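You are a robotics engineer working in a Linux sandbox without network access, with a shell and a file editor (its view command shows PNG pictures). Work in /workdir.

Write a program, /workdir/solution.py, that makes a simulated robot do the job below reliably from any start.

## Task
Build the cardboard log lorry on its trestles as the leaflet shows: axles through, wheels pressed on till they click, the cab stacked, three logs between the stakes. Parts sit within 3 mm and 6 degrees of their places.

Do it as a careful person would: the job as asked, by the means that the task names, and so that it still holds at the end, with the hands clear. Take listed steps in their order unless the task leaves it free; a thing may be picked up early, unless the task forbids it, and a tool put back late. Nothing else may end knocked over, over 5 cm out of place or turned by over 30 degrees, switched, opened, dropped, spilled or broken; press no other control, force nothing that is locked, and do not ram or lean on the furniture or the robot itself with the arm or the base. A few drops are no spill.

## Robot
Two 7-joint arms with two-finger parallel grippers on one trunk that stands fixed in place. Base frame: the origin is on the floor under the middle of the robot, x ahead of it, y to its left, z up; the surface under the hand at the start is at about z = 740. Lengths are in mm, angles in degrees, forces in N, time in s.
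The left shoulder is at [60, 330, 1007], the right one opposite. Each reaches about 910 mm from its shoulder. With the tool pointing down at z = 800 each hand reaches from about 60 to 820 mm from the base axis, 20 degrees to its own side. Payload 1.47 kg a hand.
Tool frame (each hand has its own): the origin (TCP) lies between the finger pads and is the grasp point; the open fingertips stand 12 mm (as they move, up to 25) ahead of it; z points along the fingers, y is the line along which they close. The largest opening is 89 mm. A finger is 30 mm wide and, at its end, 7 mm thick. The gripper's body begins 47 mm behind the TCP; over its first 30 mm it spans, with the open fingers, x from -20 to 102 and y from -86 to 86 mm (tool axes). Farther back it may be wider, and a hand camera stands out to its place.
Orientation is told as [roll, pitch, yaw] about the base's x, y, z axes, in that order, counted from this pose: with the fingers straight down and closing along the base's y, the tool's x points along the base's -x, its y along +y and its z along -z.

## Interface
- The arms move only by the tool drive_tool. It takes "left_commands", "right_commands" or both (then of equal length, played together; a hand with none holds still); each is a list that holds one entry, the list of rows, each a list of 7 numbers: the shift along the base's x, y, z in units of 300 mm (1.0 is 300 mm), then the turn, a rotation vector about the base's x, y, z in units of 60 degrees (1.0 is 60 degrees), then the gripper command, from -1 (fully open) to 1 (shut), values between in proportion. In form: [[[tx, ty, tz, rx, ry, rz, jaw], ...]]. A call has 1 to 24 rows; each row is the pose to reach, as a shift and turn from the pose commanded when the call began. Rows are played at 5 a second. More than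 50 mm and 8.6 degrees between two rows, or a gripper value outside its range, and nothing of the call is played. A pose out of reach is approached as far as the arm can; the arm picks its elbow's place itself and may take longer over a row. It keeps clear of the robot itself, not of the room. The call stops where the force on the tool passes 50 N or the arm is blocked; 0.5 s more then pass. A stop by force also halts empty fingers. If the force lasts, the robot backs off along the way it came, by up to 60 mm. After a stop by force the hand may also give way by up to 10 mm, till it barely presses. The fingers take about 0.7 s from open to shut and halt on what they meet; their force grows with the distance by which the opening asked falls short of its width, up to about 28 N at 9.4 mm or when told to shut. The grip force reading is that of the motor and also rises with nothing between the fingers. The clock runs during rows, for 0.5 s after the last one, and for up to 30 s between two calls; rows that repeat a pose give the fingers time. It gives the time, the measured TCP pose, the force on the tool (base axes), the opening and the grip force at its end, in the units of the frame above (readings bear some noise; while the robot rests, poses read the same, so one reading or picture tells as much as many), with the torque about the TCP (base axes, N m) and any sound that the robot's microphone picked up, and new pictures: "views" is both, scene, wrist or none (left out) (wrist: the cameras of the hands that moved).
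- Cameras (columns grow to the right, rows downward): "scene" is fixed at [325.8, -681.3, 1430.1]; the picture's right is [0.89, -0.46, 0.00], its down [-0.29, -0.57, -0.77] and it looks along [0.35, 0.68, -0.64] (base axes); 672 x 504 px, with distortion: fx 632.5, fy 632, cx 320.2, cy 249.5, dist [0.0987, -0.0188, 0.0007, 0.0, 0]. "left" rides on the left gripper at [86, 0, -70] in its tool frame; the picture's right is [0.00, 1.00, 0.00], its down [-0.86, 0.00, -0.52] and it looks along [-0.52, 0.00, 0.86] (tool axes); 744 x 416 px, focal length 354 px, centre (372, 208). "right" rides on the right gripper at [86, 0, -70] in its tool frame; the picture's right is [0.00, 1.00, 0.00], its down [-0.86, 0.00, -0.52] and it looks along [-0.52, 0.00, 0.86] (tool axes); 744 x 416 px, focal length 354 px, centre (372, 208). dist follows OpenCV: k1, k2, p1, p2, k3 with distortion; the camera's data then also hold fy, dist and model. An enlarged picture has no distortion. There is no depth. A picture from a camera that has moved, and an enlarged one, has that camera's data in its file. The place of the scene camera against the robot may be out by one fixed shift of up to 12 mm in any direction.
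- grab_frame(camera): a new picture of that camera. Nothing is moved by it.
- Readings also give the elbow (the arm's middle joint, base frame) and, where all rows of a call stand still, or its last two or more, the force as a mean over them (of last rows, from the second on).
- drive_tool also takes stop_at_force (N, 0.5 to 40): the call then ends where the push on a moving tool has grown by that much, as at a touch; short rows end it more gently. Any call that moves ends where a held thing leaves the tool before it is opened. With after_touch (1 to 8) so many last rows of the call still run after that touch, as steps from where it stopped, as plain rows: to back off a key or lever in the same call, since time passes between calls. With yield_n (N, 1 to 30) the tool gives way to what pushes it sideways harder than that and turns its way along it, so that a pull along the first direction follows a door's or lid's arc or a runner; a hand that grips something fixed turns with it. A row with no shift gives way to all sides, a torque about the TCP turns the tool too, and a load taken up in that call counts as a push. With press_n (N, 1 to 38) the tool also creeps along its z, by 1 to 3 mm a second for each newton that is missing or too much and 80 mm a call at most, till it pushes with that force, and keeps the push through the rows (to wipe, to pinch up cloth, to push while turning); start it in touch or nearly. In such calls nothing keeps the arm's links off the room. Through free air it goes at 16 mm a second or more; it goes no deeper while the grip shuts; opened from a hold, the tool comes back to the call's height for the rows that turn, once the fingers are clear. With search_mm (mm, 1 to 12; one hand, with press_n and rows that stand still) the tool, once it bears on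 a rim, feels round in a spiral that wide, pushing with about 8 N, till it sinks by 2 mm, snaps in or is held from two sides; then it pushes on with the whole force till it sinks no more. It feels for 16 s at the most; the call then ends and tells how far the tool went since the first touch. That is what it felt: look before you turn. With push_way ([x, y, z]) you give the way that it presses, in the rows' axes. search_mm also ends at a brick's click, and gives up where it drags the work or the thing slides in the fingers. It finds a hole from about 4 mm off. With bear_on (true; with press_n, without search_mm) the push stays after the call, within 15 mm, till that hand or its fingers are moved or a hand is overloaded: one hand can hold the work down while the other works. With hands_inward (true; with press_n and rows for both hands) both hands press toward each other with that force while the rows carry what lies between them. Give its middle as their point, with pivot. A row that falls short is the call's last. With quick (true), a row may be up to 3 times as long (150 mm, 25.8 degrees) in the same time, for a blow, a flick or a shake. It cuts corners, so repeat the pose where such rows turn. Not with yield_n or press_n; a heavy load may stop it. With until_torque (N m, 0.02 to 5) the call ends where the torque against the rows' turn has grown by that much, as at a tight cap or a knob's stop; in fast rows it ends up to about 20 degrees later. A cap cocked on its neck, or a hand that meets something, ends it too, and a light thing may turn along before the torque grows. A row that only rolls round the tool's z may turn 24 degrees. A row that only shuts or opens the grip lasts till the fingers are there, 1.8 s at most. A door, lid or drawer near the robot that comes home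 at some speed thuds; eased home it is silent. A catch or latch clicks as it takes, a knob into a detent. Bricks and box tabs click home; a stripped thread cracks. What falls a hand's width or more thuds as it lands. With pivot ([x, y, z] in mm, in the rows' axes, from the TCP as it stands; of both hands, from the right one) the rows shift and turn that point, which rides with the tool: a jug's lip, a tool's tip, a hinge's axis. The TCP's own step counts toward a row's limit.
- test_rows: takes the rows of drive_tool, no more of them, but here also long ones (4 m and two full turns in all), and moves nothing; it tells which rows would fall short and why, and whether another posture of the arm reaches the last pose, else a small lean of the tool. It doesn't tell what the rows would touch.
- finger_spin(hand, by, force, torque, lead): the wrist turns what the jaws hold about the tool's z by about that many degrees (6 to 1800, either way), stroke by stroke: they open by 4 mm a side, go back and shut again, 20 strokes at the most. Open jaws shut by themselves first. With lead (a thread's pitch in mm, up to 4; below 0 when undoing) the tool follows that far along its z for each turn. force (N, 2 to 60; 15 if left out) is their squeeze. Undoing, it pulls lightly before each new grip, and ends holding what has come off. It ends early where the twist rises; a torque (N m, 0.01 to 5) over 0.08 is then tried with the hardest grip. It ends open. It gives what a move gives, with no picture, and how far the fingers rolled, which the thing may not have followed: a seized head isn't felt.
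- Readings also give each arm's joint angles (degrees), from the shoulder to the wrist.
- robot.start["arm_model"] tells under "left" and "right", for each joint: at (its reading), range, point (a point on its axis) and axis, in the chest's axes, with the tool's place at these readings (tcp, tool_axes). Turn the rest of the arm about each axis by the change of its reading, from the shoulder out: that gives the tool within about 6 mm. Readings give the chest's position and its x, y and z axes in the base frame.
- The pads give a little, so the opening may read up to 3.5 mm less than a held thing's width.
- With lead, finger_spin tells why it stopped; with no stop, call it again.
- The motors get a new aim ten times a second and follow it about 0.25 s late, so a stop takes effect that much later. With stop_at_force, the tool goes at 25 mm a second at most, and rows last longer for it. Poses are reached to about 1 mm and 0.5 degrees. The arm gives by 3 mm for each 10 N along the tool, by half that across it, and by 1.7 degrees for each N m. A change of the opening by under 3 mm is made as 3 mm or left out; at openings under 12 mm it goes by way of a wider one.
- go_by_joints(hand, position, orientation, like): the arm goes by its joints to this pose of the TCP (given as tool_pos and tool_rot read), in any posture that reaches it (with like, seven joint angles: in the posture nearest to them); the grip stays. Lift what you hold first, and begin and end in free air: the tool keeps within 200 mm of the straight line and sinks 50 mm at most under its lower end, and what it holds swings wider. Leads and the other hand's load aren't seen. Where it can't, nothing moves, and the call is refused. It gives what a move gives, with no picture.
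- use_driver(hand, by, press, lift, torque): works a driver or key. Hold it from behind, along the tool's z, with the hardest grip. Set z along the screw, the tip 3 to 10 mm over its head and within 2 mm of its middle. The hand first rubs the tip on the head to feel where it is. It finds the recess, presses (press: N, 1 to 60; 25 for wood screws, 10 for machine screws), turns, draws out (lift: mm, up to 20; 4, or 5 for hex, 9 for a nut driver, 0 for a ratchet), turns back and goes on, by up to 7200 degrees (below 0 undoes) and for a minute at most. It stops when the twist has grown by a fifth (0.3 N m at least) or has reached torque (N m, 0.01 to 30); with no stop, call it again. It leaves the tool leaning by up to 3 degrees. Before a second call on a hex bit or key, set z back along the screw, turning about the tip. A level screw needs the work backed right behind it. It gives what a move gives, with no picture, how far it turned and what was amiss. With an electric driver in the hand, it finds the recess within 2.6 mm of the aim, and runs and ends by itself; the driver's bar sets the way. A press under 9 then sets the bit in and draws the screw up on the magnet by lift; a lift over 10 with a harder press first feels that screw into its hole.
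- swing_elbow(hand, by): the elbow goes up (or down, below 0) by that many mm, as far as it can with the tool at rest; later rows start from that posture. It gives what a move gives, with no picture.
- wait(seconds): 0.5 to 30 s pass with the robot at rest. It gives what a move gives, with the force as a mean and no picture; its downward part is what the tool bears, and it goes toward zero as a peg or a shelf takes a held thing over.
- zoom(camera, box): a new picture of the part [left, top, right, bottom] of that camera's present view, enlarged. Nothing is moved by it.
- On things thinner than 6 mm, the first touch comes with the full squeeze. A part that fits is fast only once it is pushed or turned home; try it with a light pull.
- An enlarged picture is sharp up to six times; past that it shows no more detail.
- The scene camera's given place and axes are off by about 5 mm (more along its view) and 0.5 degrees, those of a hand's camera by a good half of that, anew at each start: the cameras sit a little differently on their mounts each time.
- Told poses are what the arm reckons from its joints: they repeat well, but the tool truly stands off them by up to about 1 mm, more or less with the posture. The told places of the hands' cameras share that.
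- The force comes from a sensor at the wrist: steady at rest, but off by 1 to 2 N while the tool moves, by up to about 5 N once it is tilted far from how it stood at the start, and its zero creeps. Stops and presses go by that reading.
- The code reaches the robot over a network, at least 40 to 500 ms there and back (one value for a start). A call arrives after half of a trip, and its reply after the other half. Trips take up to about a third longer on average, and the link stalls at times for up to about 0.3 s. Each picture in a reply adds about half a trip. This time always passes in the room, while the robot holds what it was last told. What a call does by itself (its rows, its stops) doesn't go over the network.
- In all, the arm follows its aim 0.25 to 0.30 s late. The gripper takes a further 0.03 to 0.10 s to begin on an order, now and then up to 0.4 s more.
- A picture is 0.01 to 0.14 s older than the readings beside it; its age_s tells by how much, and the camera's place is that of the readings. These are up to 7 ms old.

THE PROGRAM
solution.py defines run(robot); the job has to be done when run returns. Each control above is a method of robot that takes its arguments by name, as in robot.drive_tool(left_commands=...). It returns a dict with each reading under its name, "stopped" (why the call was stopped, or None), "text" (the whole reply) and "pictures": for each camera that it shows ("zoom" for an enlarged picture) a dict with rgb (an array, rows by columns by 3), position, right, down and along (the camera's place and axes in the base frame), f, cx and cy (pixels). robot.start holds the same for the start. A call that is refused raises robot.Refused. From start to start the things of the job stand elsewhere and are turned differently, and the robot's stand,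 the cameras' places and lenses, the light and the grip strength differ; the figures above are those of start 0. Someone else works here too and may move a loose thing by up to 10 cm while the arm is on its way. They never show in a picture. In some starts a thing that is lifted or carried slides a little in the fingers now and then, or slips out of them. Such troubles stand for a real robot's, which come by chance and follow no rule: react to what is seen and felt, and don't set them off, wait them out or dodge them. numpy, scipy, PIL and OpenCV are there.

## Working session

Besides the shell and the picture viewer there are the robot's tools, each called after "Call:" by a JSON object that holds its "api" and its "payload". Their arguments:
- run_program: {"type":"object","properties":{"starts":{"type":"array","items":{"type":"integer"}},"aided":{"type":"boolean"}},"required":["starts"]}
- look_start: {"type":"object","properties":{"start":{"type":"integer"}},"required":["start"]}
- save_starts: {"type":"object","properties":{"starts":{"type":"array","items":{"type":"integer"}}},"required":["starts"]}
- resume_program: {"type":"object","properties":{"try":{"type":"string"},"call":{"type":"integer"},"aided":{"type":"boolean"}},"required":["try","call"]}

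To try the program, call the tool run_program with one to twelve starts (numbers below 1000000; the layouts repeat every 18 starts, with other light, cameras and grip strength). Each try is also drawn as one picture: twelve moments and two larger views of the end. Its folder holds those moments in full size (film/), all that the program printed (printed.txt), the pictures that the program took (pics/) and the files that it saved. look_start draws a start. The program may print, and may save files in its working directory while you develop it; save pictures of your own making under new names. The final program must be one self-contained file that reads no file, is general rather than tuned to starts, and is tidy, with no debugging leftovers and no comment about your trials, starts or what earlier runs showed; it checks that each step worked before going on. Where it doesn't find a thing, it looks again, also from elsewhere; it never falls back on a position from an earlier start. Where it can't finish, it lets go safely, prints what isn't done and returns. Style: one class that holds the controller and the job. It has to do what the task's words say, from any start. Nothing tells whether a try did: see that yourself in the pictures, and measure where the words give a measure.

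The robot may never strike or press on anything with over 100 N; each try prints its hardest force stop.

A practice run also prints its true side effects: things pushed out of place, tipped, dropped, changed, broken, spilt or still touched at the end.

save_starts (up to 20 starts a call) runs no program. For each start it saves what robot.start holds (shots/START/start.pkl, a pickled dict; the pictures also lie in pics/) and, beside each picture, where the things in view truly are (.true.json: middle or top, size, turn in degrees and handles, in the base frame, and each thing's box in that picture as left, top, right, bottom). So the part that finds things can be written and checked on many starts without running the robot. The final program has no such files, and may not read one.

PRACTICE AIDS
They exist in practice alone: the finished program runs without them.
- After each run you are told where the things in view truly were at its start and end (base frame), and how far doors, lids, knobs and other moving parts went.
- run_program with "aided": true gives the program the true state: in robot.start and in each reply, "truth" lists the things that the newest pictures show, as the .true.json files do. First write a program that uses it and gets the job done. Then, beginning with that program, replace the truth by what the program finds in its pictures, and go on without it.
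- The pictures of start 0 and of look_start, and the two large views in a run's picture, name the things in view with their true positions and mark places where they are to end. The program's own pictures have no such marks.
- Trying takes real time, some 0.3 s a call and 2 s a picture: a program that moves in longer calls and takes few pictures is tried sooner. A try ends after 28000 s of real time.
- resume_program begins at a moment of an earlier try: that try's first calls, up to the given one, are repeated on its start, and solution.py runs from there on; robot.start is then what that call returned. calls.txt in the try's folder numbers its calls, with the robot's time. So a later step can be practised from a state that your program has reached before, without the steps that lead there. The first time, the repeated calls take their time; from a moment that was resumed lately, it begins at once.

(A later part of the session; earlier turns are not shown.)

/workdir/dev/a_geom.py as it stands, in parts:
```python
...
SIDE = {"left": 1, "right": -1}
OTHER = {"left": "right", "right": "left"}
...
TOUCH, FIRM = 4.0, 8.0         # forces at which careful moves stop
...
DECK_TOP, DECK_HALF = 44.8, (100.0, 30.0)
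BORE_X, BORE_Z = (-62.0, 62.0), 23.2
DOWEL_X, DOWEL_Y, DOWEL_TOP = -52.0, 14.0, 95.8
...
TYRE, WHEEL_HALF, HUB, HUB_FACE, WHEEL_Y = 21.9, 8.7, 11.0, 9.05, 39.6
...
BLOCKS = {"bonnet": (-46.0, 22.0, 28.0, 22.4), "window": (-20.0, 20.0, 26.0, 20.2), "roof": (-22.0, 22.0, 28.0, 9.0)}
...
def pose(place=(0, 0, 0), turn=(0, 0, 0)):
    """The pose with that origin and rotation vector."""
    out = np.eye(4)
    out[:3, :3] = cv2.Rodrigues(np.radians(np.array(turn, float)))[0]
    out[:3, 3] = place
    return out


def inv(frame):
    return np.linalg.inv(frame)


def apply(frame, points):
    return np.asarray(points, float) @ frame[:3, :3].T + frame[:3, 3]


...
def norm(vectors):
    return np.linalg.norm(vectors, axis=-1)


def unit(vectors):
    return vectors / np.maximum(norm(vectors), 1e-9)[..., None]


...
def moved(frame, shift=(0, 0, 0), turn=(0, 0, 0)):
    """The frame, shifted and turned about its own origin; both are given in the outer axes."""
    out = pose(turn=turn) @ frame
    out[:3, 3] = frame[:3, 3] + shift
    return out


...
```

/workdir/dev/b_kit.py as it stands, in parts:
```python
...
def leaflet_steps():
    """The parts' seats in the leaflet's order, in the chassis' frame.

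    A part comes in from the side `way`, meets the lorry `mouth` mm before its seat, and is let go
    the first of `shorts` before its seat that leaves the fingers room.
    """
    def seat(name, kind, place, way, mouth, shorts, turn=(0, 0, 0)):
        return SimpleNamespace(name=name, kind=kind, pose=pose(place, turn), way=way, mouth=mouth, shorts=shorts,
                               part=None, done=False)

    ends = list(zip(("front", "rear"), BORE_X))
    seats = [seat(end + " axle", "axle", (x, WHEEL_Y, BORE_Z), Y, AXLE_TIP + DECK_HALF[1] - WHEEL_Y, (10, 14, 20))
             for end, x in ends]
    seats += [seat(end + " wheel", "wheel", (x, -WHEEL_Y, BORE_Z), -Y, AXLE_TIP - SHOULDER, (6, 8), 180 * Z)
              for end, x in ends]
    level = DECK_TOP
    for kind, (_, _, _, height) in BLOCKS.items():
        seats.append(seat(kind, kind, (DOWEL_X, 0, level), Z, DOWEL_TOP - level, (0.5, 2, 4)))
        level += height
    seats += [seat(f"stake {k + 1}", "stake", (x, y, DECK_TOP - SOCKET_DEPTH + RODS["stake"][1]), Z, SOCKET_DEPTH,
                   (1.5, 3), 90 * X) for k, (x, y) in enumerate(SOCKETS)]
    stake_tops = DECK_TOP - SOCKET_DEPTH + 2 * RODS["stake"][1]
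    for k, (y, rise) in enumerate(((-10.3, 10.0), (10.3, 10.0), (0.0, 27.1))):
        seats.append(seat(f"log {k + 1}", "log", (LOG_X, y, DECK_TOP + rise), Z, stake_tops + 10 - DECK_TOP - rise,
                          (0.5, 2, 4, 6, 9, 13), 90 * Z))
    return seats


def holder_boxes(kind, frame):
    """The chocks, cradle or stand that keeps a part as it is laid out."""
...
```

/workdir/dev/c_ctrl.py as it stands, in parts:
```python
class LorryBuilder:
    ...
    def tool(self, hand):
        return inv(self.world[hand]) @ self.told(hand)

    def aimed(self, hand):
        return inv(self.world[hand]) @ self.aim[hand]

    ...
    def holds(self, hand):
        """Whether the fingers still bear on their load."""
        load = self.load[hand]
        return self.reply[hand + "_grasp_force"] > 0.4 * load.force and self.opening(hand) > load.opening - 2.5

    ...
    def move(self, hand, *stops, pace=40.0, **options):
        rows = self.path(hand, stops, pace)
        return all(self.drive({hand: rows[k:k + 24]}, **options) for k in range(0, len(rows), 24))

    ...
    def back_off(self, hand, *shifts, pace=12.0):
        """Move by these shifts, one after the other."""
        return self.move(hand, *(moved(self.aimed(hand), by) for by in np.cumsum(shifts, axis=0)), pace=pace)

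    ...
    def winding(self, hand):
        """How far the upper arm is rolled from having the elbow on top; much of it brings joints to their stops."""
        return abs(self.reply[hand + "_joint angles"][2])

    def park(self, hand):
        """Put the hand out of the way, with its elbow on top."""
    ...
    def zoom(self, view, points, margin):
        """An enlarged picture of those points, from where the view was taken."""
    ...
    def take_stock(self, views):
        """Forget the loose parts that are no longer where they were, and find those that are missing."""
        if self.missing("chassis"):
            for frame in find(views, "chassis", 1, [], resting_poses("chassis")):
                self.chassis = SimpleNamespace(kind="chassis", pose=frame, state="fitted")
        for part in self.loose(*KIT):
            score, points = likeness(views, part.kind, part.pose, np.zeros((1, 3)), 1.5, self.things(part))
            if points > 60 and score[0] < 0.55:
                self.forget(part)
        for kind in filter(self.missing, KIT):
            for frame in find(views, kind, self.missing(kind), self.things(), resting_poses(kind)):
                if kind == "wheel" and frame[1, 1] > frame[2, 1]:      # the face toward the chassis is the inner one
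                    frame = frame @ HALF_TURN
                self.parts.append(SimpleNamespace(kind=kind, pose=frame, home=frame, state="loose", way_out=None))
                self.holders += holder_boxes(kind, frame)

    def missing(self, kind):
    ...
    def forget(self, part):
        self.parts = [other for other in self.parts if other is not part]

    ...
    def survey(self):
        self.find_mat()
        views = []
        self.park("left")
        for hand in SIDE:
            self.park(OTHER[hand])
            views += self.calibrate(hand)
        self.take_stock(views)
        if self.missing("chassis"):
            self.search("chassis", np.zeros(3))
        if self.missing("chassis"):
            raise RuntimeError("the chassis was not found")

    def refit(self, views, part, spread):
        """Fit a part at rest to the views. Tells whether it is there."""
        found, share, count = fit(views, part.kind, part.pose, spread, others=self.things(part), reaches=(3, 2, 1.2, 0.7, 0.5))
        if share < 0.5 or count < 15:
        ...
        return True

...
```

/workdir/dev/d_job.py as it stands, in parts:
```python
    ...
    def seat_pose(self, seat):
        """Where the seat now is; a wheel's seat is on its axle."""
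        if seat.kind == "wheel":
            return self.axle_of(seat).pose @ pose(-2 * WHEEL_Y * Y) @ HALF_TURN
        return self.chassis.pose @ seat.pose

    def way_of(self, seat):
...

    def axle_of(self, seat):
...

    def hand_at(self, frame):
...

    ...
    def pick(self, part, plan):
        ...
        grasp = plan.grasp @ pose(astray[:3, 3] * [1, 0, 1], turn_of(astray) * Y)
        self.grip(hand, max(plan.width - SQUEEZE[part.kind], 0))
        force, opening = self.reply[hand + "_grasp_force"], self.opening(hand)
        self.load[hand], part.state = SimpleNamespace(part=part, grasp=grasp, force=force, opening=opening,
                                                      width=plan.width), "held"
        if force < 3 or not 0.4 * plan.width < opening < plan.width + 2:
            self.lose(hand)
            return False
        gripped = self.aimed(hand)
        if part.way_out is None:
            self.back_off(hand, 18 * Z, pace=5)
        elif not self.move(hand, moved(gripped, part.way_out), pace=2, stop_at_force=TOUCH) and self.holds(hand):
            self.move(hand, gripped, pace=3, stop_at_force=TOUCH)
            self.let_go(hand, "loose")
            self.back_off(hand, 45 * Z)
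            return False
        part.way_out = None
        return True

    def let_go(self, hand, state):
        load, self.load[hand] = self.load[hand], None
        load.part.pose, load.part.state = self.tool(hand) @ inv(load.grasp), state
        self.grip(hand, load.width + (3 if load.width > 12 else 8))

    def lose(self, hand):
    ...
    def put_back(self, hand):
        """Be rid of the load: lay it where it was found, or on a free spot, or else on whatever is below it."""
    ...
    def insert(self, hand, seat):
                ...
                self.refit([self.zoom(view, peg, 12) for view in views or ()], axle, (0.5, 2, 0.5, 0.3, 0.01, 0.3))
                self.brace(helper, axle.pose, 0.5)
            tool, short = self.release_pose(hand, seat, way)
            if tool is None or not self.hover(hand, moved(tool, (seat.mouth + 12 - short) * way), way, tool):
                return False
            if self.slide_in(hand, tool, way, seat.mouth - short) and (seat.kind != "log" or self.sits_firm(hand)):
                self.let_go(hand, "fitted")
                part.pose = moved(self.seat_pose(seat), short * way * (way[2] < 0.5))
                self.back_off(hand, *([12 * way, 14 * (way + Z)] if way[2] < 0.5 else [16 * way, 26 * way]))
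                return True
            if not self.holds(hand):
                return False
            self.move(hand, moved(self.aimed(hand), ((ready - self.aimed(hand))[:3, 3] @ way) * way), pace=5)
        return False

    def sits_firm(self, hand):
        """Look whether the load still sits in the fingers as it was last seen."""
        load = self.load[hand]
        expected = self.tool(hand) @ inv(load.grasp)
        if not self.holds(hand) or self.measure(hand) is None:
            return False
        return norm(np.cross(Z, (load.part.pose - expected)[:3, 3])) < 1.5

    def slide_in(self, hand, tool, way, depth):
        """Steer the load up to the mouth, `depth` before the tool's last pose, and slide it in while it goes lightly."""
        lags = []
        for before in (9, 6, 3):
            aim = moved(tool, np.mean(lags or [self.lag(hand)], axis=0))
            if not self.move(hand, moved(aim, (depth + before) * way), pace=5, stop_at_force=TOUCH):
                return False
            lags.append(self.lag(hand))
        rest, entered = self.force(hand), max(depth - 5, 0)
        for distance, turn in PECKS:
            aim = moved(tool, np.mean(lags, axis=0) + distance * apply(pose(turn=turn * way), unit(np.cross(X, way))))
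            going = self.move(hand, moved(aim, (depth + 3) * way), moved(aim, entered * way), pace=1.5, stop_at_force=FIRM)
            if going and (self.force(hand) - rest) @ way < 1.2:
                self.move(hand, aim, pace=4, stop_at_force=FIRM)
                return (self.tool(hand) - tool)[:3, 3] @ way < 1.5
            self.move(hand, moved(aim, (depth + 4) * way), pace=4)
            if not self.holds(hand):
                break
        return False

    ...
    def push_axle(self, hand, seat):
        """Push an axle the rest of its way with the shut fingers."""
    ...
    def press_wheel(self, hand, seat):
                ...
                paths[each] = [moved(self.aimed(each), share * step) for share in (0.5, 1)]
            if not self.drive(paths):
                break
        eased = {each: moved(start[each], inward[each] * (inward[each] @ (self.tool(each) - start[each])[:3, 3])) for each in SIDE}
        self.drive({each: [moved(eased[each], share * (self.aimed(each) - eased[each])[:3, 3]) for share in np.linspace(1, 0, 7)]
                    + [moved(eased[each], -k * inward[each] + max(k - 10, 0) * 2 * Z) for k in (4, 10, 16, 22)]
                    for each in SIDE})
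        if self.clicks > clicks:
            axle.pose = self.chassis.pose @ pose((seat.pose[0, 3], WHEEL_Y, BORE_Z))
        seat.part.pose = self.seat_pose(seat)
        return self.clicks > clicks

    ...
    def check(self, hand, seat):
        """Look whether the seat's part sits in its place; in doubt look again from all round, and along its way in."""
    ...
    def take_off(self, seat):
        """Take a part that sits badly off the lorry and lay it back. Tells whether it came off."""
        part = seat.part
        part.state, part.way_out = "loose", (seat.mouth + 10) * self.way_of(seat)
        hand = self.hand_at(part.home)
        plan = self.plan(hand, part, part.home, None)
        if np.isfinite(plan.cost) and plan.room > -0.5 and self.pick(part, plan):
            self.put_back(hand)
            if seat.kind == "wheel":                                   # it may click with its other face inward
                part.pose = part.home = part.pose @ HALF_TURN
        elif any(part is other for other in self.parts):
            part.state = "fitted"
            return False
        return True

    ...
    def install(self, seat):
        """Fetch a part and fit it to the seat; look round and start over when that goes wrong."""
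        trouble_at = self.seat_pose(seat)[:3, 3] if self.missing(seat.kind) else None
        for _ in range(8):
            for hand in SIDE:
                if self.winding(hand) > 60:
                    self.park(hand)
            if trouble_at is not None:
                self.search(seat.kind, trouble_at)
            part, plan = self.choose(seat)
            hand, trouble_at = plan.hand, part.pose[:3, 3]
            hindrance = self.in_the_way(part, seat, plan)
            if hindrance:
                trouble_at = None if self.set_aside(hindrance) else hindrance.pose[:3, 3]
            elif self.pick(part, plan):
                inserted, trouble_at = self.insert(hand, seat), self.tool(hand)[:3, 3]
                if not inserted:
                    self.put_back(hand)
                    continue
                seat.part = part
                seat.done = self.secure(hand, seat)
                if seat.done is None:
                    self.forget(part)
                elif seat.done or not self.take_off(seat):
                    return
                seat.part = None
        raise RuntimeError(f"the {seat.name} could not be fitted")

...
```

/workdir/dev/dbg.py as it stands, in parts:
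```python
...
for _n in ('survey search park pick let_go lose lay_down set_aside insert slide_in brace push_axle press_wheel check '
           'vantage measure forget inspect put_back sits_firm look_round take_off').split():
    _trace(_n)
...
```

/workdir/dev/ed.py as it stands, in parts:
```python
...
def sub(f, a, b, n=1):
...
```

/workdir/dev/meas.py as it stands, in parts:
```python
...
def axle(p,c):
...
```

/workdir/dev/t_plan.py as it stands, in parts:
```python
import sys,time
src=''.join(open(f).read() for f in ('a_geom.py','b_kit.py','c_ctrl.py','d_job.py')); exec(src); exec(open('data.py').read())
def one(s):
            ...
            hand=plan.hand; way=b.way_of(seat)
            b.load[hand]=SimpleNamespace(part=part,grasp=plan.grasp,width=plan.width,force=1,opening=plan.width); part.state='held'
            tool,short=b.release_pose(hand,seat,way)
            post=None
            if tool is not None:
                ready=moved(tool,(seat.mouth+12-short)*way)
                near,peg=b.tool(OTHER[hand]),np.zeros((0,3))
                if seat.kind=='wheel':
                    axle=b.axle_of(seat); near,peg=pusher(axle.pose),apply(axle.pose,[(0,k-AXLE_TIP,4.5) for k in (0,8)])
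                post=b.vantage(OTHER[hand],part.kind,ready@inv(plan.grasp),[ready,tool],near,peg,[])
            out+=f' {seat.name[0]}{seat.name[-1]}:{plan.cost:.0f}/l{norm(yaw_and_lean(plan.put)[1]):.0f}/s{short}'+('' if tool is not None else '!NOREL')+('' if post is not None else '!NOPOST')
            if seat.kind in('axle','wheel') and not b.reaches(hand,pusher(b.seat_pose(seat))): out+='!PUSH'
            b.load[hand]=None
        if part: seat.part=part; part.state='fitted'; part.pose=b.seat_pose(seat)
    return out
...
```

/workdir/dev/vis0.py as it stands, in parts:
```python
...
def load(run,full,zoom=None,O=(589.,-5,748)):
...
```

```bash
cd /workdir/dev && cat > e14.py <<'EOF'
from ed import *
import re
sub('c_ctrl.py', '''        self.park("left")
        for hand in SIDE:
            self.park(OTHER[hand])
''', '''        if self.winding("left") > 20:
            self.park("left")
        for hand in SIDE:
            self.park(OTHER[hand])
''')
sub('b_kit.py', '''    level = DECK_TOP
    for kind, (_, _, _, height) in BLOCKS.items():
        seats.append(seat(kind, kind, (DOWEL_X, 0, level), Z, DOWEL_TOP - level, (0.5, 2, 4)))
        level += height
''', '''    seats[2].axle, seats[3].axle = seats[:2]
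    top = DECK_TOP
    for kind, (_, _, _, height) in BLOCKS.items():
        seats.append(seat(kind, kind, (DOWEL_X, 0, top), Z, DOWEL_TOP - top, (0.5, 2, 4)))
        top += height
''')
s=open('d_job.py').read()
s=re.sub(r'    def axle_of\(.*?(?=    def hand_at)', '', s, flags=re.S).replace('self.axle_of(seat)', 'seat.axle.part'); open('d_job.py','w').write(s)
sub('t_plan.py', 'b.axle_of(seat)', 'seat.axle.part')
sub('d_job.py', '''            axle.pose = self.chassis.pose @ pose((seat.pose[0, 3], WHEEL_Y, BORE_Z))
''', '''            axle.pose = self.seat_pose(seat.axle)
''')
sub('d_job.py', '''            self.move(hand, moved(self.aimed(hand), ((ready - self.aimed(hand))[:3, 3] @ way) * way), pace=5)
        return False
''', '''            self.move(hand, moved(self.aimed(hand), ((ready - self.aimed(hand))[:3, 3] @ way) * way), pace=5)
            if seat.kind == "wheel":
                self.push_axle(helper, seat.axle)
        return False

    def give_up(self, hand, seat):
        """End an insertion that failed. Tells whether the part slipped out of the fingers into its seat's way."""
        part, way = self.load[hand].part, self.way_of(seat)
        astray = (self.tool(hand) @ inv(self.load[hand].grasp) - self.seat_pose(seat))[:3, 3]
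        if self.holds(hand) or norm(np.cross(astray, way)) > 15:
            self.put_back(hand)
            return False
        self.let_go(hand, "fitted")
        self.leave(hand, way)
        seat.part = part
        if self.check(hand, seat) is None:
            self.forget(part)
            seat.part = None
        return seat.part is not None

    def leave(self, hand, way):
        """Draw the open fingers back from a part that came in along that way."""
        self.back_off(hand, *([12 * way, 14 * (way + Z)] if way[2] < 0.5 else [16 * way, 26 * way]))
''')
sub('d_job.py', '''                self.back_off(hand, *([12 * way, 14 * (way + Z)] if way[2] < 0.5 else [16 * way, 26 * way]))
                return True''', '''                self.leave(hand, way)
                return True''')
sub('d_job.py', '''                if not inserted:
                    self.put_back(hand)
                    continue
''', '''                if not inserted and not self.give_up(hand, seat):
                    continue
''')
sub('d_job.py', '''            aim = moved(tool, np.mean(lags, axis=0) + distance * apply(pose(turn=turn * way), unit(np.cross(X, way))))
''', '''            aside = distance * apply(pose(turn=turn * way), unit(np.cross(X, way)))
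            aim = moved(tool, np.mean(lags, axis=0) + np.maximum(aside, (-9, -9, -0.8)))   # a tyre just clears the mat
''')
sub('d_job.py', '''            if seat.kind == "wheel":
                self.refit([self.zoom(view, peg, 12) for view in views or ()], axle, (0.5, 2, 0.5, 0.3, 0.01, 0.3))
''', '''            if seat.kind == "wheel":
                self.refit([self.zoom(view, peg, 12) for view in views or ()], axle, (0.5, 2, 0.5, 0.3, 0.01, 0.3))
''')
sub('c_ctrl.py', '''                self.parts.append(SimpleNamespace(kind=kind, pose=frame, home=frame, state="loose", way_out=None))
                self.holders += holder_boxes(kind, frame)
''', '''                self.parts.append(SimpleNamespace(kind=kind, pose=frame, home=frame, state="loose"))
                self.holders += holder_boxes(kind, frame)
''')
sub('d_job.py', '''        gripped = self.aimed(hand)
        if part.way_out is None:
            self.back_off(hand, 18 * Z, pace=5)
        elif not self.move(hand, moved(gripped, part.way_out), pace=2, stop_at_force=TOUCH) and self.holds(hand):
            self.move(hand, gripped, pace=3, stop_at_force=TOUCH)
            self.let_go(hand, "loose")
            self.back_off(hand, 45 * Z)
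            return False
        part.way_out = None
        return True
''', '''        gripped = self.aimed(hand)
        if not self.move(hand, moved(gripped, self.way_out(part)), pace=4, stop_at_force=FIRM) and self.holds(hand):
            self.move(hand, gripped, pace=3, stop_at_force=TOUCH)
            self.let_go(hand, "loose")
            self.back_off(hand, 45 * Z)
            return False
        return True

    def way_out(self, part):
        """The shift that frees a part: back along a seat's way in if it lies in one, or else up."""
        for seat in self.seats:
            astray, way = (part.pose - self.chassis.pose @ seat.pose)[:3, 3], self.way_of(seat)
            if seat.kind == part.kind and norm(np.cross(astray, way)) < 6 and -10 < astray @ way < seat.mouth + 2:
                return (seat.mouth + 10 - astray @ way) * way
        return 18 * Z
''')
sub('d_job.py', '''        part.state, part.way_out = "loose", (seat.mouth + 10) * self.way_of(seat)
        hand = self.hand_at(part.home)
''', '''        part.state, hand = "loose", self.hand_at(part.home)
''')
sub('dbg.py', "'vantage measure", "'give_up vantage measure")
sub('ev.sh', 'take_off', 'take_off\\|give_up [lr]\\|REFUSED')
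EOF
python e14.py && python mk.py && OMP_NUM_THREADS=1 timeout 550 python t_plan.py 4 6 12 16 | cut -c1-260
```

```text
1744 lines
4 589,-5: fe:4/l45/s10 re:5/l45/s10 fl:6/l45/s6 rl:5/l45/s6 bt:62/l0/s0.5 ww:1/l0/s0.5 rf:1/l0/s0.5 s1:0/l0/s1.5 s2:4/l20/s1.5 s3:0/l0/s1.5 s4:0/l0/s1.5 l1:2/l0/s0.5 l2:5/l10/s9 l3:2/l0/s0.5
6 539,-5: fe:4/l45/s10 re:5/l45/s10 fl:6/l45/s6 rl:5/l45/s6 bt:262/l0/s0.5 ww:1/l0/s0.5 rf:1/l0/s0.5 s1:0/l0/s1.5 s2:0/l0/s1.5 s3:0/l0/s1.5 s4:0/l0/s1.5 l1:2/l0/s0.5 l2:5/l10/s9 l3:2/l0/s0.5
12 639,45: ~w fe:4/l45/s10 re:5/l45/s10 fl:6/l45/s6 rl:5/l45/s6 bt:3/l0/s0.5 ww:1/l0/s0.5 rf:1/l0/s0.5 s1:4/l20/s1.5 s2:5/l20/s1.5 s3:3/l20/s1.5 s4:4/l20/s1.5 l1:4/l10/s0.5 l2:5/l10/s9 l3:4/l10/s0.5
16 539,-105: fe:4/l45/s10 re:5/l45/s10 fl:6/l45/s6 rl:4/l45/s6 bt:5/l0/s0.5 ww:2/l0/s0.5 rf:1/l0/s0.5 s1:0/l0/s1.5 s2:0/l0/s1.5 s3:0/l0/s1.5 s4:0/l0/s1.5 l1:4/l10/s0.5 l2:5/l10/s9 l3:2/l0/s0.5
```

Call:
{"api": "run_program", "payload": {"starts": [19,26,27,30,32,35]}}

```text
start 19: the program ran to its end; ended at 670 s after 496 calls; force stops 0; side effects: none; picture: runs/022_start19/film.png
truly, at the start (base frame, mm): wheel axle middle [509.0, 147.0, 770.0], turned -94.0 degrees; wheel axle middle [584.0, 147.0, 770.0], turned -94.0 degrees; bonnet middle [625.0, -147.0, 759.0], turned 154.0 degrees; window block middle [575.0, -321.0, 758.0], turned 89.0 degrees; cab roof middle [419.0, -325.0, 760.0], turned -90.0 degrees; stake middle [437.0, -180.0, 773.0], turned -90.0 degrees; stake middle [437.0, -224.0, 773.0], turned -90.0 degrees; stake middle [393.0, -180.0, 773.0], turned -90.0 degrees; stake middle [393.0, -224.0, 773.0], turned -90.0 degrees; log middle [417.0, 245.0, 761.0], turned -90.0 degrees; log middle [417.0, 180.0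, 761.0], turned -90.0 degrees; log middle [417.0, 115.0, 761.0], turned -90.0 degrees; wheel middle [509.0, -214.0, 770.0], turned 164.0 degrees; wheel middle [584.0, -214.0, 770.0], turned 164.0 degrees; lorry chassis middle [514.0, -55.0, 803.0], turned -90.0 degrees; lorry board middle [489.0, -55.0, 763.0], turned -90.0 degrees
truly, at the end (base frame, mm): wheel axle middle [576.0, -54.0, 771.0], turned 0.0 degrees; wheel axle middle [452.0, -56.0, 771.0], turned -180.0 degrees; bonnet middle [451.0, -55.0, 804.0], turned -90.0 degrees; window block middle [463.0, -55.0, 825.0], turned 90.0 degrees; cab roof middle [463.0, -55.0, 839.0], turned -90.0 degrees; stake middle [518.0, -31.0, 807.0], turned -83.0 degrees; stake middle [519.0, -79.0, 807.0], turned -80.0 degrees; stake middle [586.0, -30.0, 807.0], turned -86.0 degrees; stake middle [586.0, -79.0, 807.0], turned -81.0 degrees; log middle [553.0, -56.0, 820.0], turned -90.0 degrees; log middle [553.0, -46.0, 802.0], turned -90.0 degrees; log middle [552.0, -66.0, 802.0], turned -90.0 degrees; wheel middle [453.0, -95.0, 771.0], turned 0.0 degrees; wheel middle [576.0, -94.0, 771.0], turned -180.0 degrees; lorry chassis middle [514.0, -55.0, 803.0], turned -90.0 degrees; lorry board middle [489.0, -55.0, 763.0], turned -90.0 degrees
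The lorry is built.

start 26: the program ran to its end; ended at 732 s after 437 calls; force stops 0; side effects: none; picture: runs/022_start26/film.png
truly, at the start (base frame, mm): wheel axle middle [559.0, 247.0, 770.0], turned -91.0 degrees; wheel axle middle [634.0, 247.0, 770.0], turned -91.0 degrees; bonnet middle [647.0, -54.0, 759.0], turned -71.0 degrees; window block middle [397.0, -229.0, 758.0], turned 82.0 degrees; cab roof middle [469.0, -225.0, 760.0], turned -90.0 degrees; stake middle [487.0, -80.0, 773.0], turned -90.0 degrees; stake middle [487.0, -124.0, 773.0], turned -90.0 degrees; stake middle [443.0, -80.0, 773.0], turned -90.0 degrees; stake middle [443.0, -124.0, 773.0], turned -90.0 degrees; log middle [467.0, 345.0, 761.0], turned -90.0 degrees; log middle [467.0, 280.0, 761.0], turned -90.0 degrees; log middle [467.0, 215.0, 761.0], turned -90.0 degrees; wheel middle [559.0, -114.0, 770.0], turned 97.0 degrees; wheel middle [634.0, -114.0, 770.0], turned 97.0 degrees; lorry chassis middle [564.0, 45.0, 803.0], turned -90.0 degrees; lorry board middle [539.0, 45.0, 763.0], turned -90.0 degrees
truly, at the end (base frame, mm): wheel axle middle [626.0, 45.0, 771.0], turned -1.0 degrees; bonnet middle [500.0, 46.0, 804.0], turned -91.0 degrees; window block middle [511.0, 46.0, 825.0], turned 89.0 degrees; cab roof middle [512.0, 46.0, 839.0], turned -90.0 degrees; stake middle [568.0, 69.0, 807.0], turned -83.0 degrees; stake middle [636.0, 68.0, 807.0], turned -41.0 degrees; stake middle [567.0, 21.0, 807.0], turned -89.0 degrees; stake middle [635.0, 21.0, 807.0], turned -90.0 degrees; log middle [602.0, 44.0, 820.0], turned -90.0 degrees; log middle [602.0, 54.0, 802.0], turned -90.0 degrees; log middle [602.0, 34.0, 802.0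], turned -90.0 degrees; wheel middle [501.0, 7.0, 771.0], turned -1.0 degrees; wheel middle [625.0, 6.0, 771.0], turned 180.0 degrees; lorry chassis middle [564.0, 45.0, 803.0], turned -91.0 degrees; lorry board middle [539.0, 45.0, 763.0], turned -90.0 degrees
The lorry is built.

start 27: the program ran to its end; ended at 620 s after 432 calls; force stops 0; side effects: none; picture: runs/022_start27/film.png
truly, at the start (base frame, mm): wheel axle middle [609.0, 197.0, 770.0], turned -91.0 degrees; wheel axle middle [684.0, 197.0, 770.0], turned -91.0 degrees; bonnet middle [680.0, -94.0, 759.0], turned 154.0 degrees; window block middle [460.0, -33.0, 758.0], turned 83.0 degrees; cab roof middle [519.0, -275.0, 760.0], turned -90.0 degrees; stake middle [537.0, -130.0, 773.0], turned -90.0 degrees; stake middle [537.0, -174.0, 773.0], turned -90.0 degrees; stake middle [493.0, -130.0, 773.0], turned -90.0 degrees; stake middle [493.0, -174.0, 773.0], turned -90.0 degrees; log middle [517.0, 295.0, 761.0], turned -90.0 degrees; log middle [517.0, 230.0, 761.0], turned -90.0 degrees; log middle [517.0, 165.0, 761.0], turned -90.0 degrees; wheel middle [609.0, -164.0, 770.0], turned 78.0 degrees; wheel middle [684.0, -164.0, 770.0], turned 78.0 degrees; lorry chassis middle [614.0, -5.0, 803.0], turned -90.0 degrees; lorry board middle [589.0, -5.0, 763.0], turned -90.0 degrees
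truly, at the end (base frame, mm): wheel axle middle [676.0, -6.0, 771.0], turned -1.0 degrees; wheel axle middle [552.0, -4.0, 771.0], turned 179.0 degrees; bonnet middle [550.0, -4.0, 804.0], turned -90.0 degrees; window block middle [562.0, -4.0, 825.0], turned 89.0 degrees; cab roof middle [562.0, -4.0, 839.0], turned -90.0 degrees; stake middle [619.0, 19.0, 807.0], turned -82.0 degrees; stake middle [687.0, 18.0, 807.0], turned -80.0 degrees; stake middle [618.0, -30.0, 807.0], turned -91.0 degrees; stake middle [686.0, -31.0, 807.0], turned -78.0 degrees; log middle [652.0, -7.0, 820.0], turned -90.0 degrees; log middle [653.0, 3.0, 803.0], turned -90.0 degrees; log middle [652.0, -17.0, 802.0], turned -90.0 degrees; wheel middle [552.0, -43.0, 771.0], turned -1.0 degrees; wheel middle [676.0, -45.0, 771.0], turned -1.0 degrees; lorry chassis middle [614.0, -5.0, 803.0], turned -91.0 degrees; lorry board middle [589.0, -5.0, 763.0], turned -90.0 degrees
The lorry is built.

start 30: the program ran to its end; ended at 602 s after 435 calls; force stops 0; side effects: none; picture: runs/022_start30/film.png
truly, at the start (base frame, mm): wheel axle middle [659.0, 247.0, 770.0], turned -93.0 degrees; wheel axle middle [734.0, 247.0, 770.0], turned -93.0 degrees; bonnet middle [745.0, -212.0, 759.0], turned 69.0 degrees; window block middle [640.0, -169.0, 758.0], turned -44.0 degrees; cab roof middle [569.0, -225.0, 760.0], turned -90.0 degrees; stake middle [587.0, -80.0, 773.0], turned -90.0 degrees; stake middle [587.0, -124.0, 773.0], turned -90.0 degrees; stake middle [543.0, -80.0, 773.0], turned -90.0 degrees; stake middle [543.0, -124.0, 773.0], turned -90.0 degrees; log middle [567.0, 345.0, 761.0], turned -90.0 degrees; log middle [567.0, 280.0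, 761.0], turned -90.0 degrees; log middle [567.0, 215.0, 761.0], turned -90.0 degrees; wheel middle [659.0, -114.0, 770.0], turned 138.0 degrees; wheel middle [734.0, -114.0, 770.0], turned 138.0 degrees; lorry chassis middle [664.0, 45.0, 803.0], turned -90.0 degrees; lorry board middle [639.0, 45.0, 763.0], turned -90.0 degrees
truly, at the end (base frame, mm): wheel axle middle [725.0, 45.0, 771.0], turned 0.0 degrees; wheel axle middle [602.0, 46.0, 771.0], turned 180.0 degrees; bonnet middle [600.0, 46.0, 804.0], turned -90.0 degrees; window block middle [612.0, 46.0, 825.0], turned -90.0 degrees; cab roof middle [611.0, 45.0, 839.0], turned -92.0 degrees; stake middle [667.0, 70.0, 807.0], turned -76.0 degrees; stake middle [667.0, 20.0, 807.0], turned -90.0 degrees; stake middle [735.0, 70.0, 807.0], turned 10.0 degrees; stake middle [735.0, 20.0, 807.0], turned -90.0 degrees; log middle [703.0, 45.0, 818.0], turned -90.0 degrees; log middle [702.0, 57.0, 803.0], turned -90.0 degrees; log middle [702.0, 33.0, 802.0], turned -90.0 degrees; wheel middle [601.0, 6.0, 771.0], turned 180.0 degrees; wheel middle [725.0, 5.0, 771.0], turned 0.0 degrees; lorry chassis middle [663.0, 45.0, 803.0], turned -90.0 degrees; lorry board middle [639.0, 45.0, 763.0], turned -90.0 degrees
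The lorry is built.

start 32: the program ran to its end; ended at 1005 s after 589 calls; force stops 0; side effects: none; picture: runs/022_start32/film.png
truly, at the start (base frame, mm): wheel axle middle [659.0, 247.0, 770.0], turned -92.0 degrees; wheel axle middle [734.0, 247.0, 770.0], turned -92.0 degrees; bonnet middle [776.0, -224.0, 759.0], turned 99.0 degrees; window block middle [535.0, -297.0, 758.0], turned -115.0 degrees; cab roof middle [569.0, -225.0, 760.0], turned -90.0 degrees; stake middle [587.0, -80.0, 773.0], turned -90.0 degrees; stake middle [587.0, -124.0, 773.0], turned -90.0 degrees; stake middle [543.0, -80.0, 773.0], turned -90.0 degrees; stake middle [543.0, -124.0, 773.0], turned -90.0 degrees; log middle [567.0, 345.0, 761.0], turned -90.0 degrees; log middle [567.0, 280.0, 761.0], turned -90.0 degrees; log middle [567.0, 215.0, 761.0], turned -90.0 degrees; wheel middle [659.0, -114.0, 770.0], turned 124.0 degrees; wheel middle [734.0, -114.0, 770.0], turned 124.0 degrees; lorry chassis middle [664.0, 45.0, 803.0], turned -90.0 degrees
truly, at the end (base frame, mm): wheel axle middle [730.0, 92.0, 786.0], turned -154.0 degrees; wheel axle middle [614.0, 51.0, 786.0], turned -146.0 degrees; bonnet middle [775.0, -232.0, 759.0], turned 99.0 degrees; window block middle [534.0, -306.0, 758.0], turned -114.0 degrees; cab roof middle [568.0, -234.0, 760.0], turned -90.0 degrees; stake middle [585.0, -89.0, 773.0], turned -90.0 degrees; stake middle [585.0, -133.0, 773.0], turned -101.0 degrees; stake middle [541.0, -89.0, 773.0], turned -90.0 degrees; stake middle [541.0, -133.0, 773.0], turned -90.0 degrees; log middle [565.0, 336.0, 761.0], turned -90.0 degrees; log middle [565.0, 271.0, 761.0], turned -90.0 degrees; log middle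 [565.0, 206.0, 761.0], turned -90.0 degrees; wheel middle [601.0, 45.0, 757.0], turned 88.0 degrees; wheel middle [593.0, 17.0, 771.0], turned 55.0 degrees; lorry chassis middle [668.0, 83.0, 815.0], turned -70.0 degrees; lorry board middle [637.0, 36.0, 763.0], turned -90.0 degrees
Stopped: no wheel was found that a hand can fit
Not done: front wheel, rear wheel, bonnet, window, roof, stake 1, stake 2, stake 3, stake 4, log 1, log 2, log 3

start 35: the program ran to its end; ended at 666 s after 447 calls; force stops 0; side effects: none; picture: runs/022_start35/film.png
truly, at the start (base frame, mm): wheel axle middle [609.0, 147.0, 770.0], turned -90.0 degrees; wheel axle middle [684.0, 147.0, 770.0], turned -90.0 degrees; bonnet middle [650.0, -276.0, 759.0], turned -5.0 degrees; window block middle [452.0, -365.0, 758.0], turned -179.0 degrees; cab roof middle [519.0, -325.0, 760.0], turned -90.0 degrees; stake middle [537.0, -180.0, 773.0], turned -90.0 degrees; stake middle [537.0, -224.0, 773.0], turned -90.0 degrees; stake middle [493.0, -180.0, 773.0], turned -90.0 degrees; stake middle [493.0, -224.0, 773.0], turned -90.0 degrees; log middle [517.0, 245.0, 761.0], turned -90.0 degrees; log middle [517.0, 180.0, 761.0], turned -90.0 degrees; log middle [517.0, 115.0, 761.0], turned -90.0 degrees; wheel middle [609.0, -214.0, 770.0], turned 61.0 degrees; wheel middle [684.0, -214.0, 770.0], turned 61.0 degrees; lorry chassis middle [614.0, -55.0, 803.0], turned -90.0 degrees; lorry board middle [589.0, -55.0, 763.0], turned -90.0 degrees
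truly, at the end (base frame, mm): wheel axle middle [676.0, -56.0, 771.0], turned 179.0 degrees; wheel axle middle [552.0, -55.0, 771.0], turned 179.0 degrees; bonnet middle [550.0, -55.0, 804.0], turned -91.0 degrees; window block middle [562.0, -55.0, 825.0], turned -91.0 degrees; cab roof middle [562.0, -55.0, 839.0], turned -91.0 degrees; stake middle [618.0, -31.0, 807.0], turned -81.0 degrees; stake middle [618.0, -80.0, 807.0], turned -86.0 degrees; stake middle [686.0, -32.0, 807.0], turned -82.0 degrees; stake middle [685.0, -81.0, 807.0], turned -82.0 degrees; log middle [651.0, -57.0, 819.0], turned -91.0 degrees; log middle [653.0, -47.0, 802.0], turned -91.0 degrees; log middle [652.0, -67.0, 803.0], turned -91.0 degrees; wheel middle [551.0, -94.0, 771.0], turned 179.0 degrees; wheel middle [675.0, -96.0, 771.0], turned 179.0 degrees; lorry chassis middle [614.0, -55.0, 803.0], turned -91.0 degrees; lorry board middle [589.0, -55.0, 763.0], turned -90.0 degrees
The lorry is built.
```

```bash
cd /workdir/dev && W=800 ./ev.sh 022
```

```text
== 022_start19

20 # front axle: 20 set_aside bonnet[ 130.9 -103. -0.4] | 27 put_back right | 
91 # front wheel: 139 = slide_in False | 

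== 022_start26

22 # front axle: 22 set_aside bonnet[118.8 -95. -0.4] | 29 put_back right | 

== 022_start27

21 # front axle: 21 set_aside bonnet[ 86. -99.9 -0.4] | 28 put_back right | 

== 022_start30

20 # front axle: 20 set_aside window[ 1. -214. -0.1] | 27 put_back right | 

== 022_start32

79 # front wheel: 109 = slide_in False | 136 = slide_in False | 152 = insert False | 152 give_up right front wheel | 152 put_back right | 156 = lay_down False | 163 search wheel [-35.69 -85.58 89.11] | 163 look_round right [-35.69 -85.58] | 173 = look_round list4 | 201 = slide_in False | 247 = slide_in False | 293 = slide_in False | 297 = insert False | 297 give_up right front wheel | 297 put_back right | 301 = lay_down False | 301 = lay_down False | 304 search wheel [-43.45 -83.87 36.44] | 304 look_round right [-43.45 -83.87] | 313 = look_round list4 | 334 = slide_in False | 416 = press_wheel False | 419 look_round right [-37.74 -38.94 23.2 ] | 428 = look_round list4 | 428 search wheel [-39.9 -86.42 53.13] | 428 look_round right [-39.9 -86.42] | 438 = look_round list4 | 438 look_round rig

== 022_start35

20 # front axle: 20 set_aside bonnet[ 62. -209.1 -0.3] | 27 put_back right | 
61 # rear axle: 79 = slide_in False | 89 = slide_in False | 
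```

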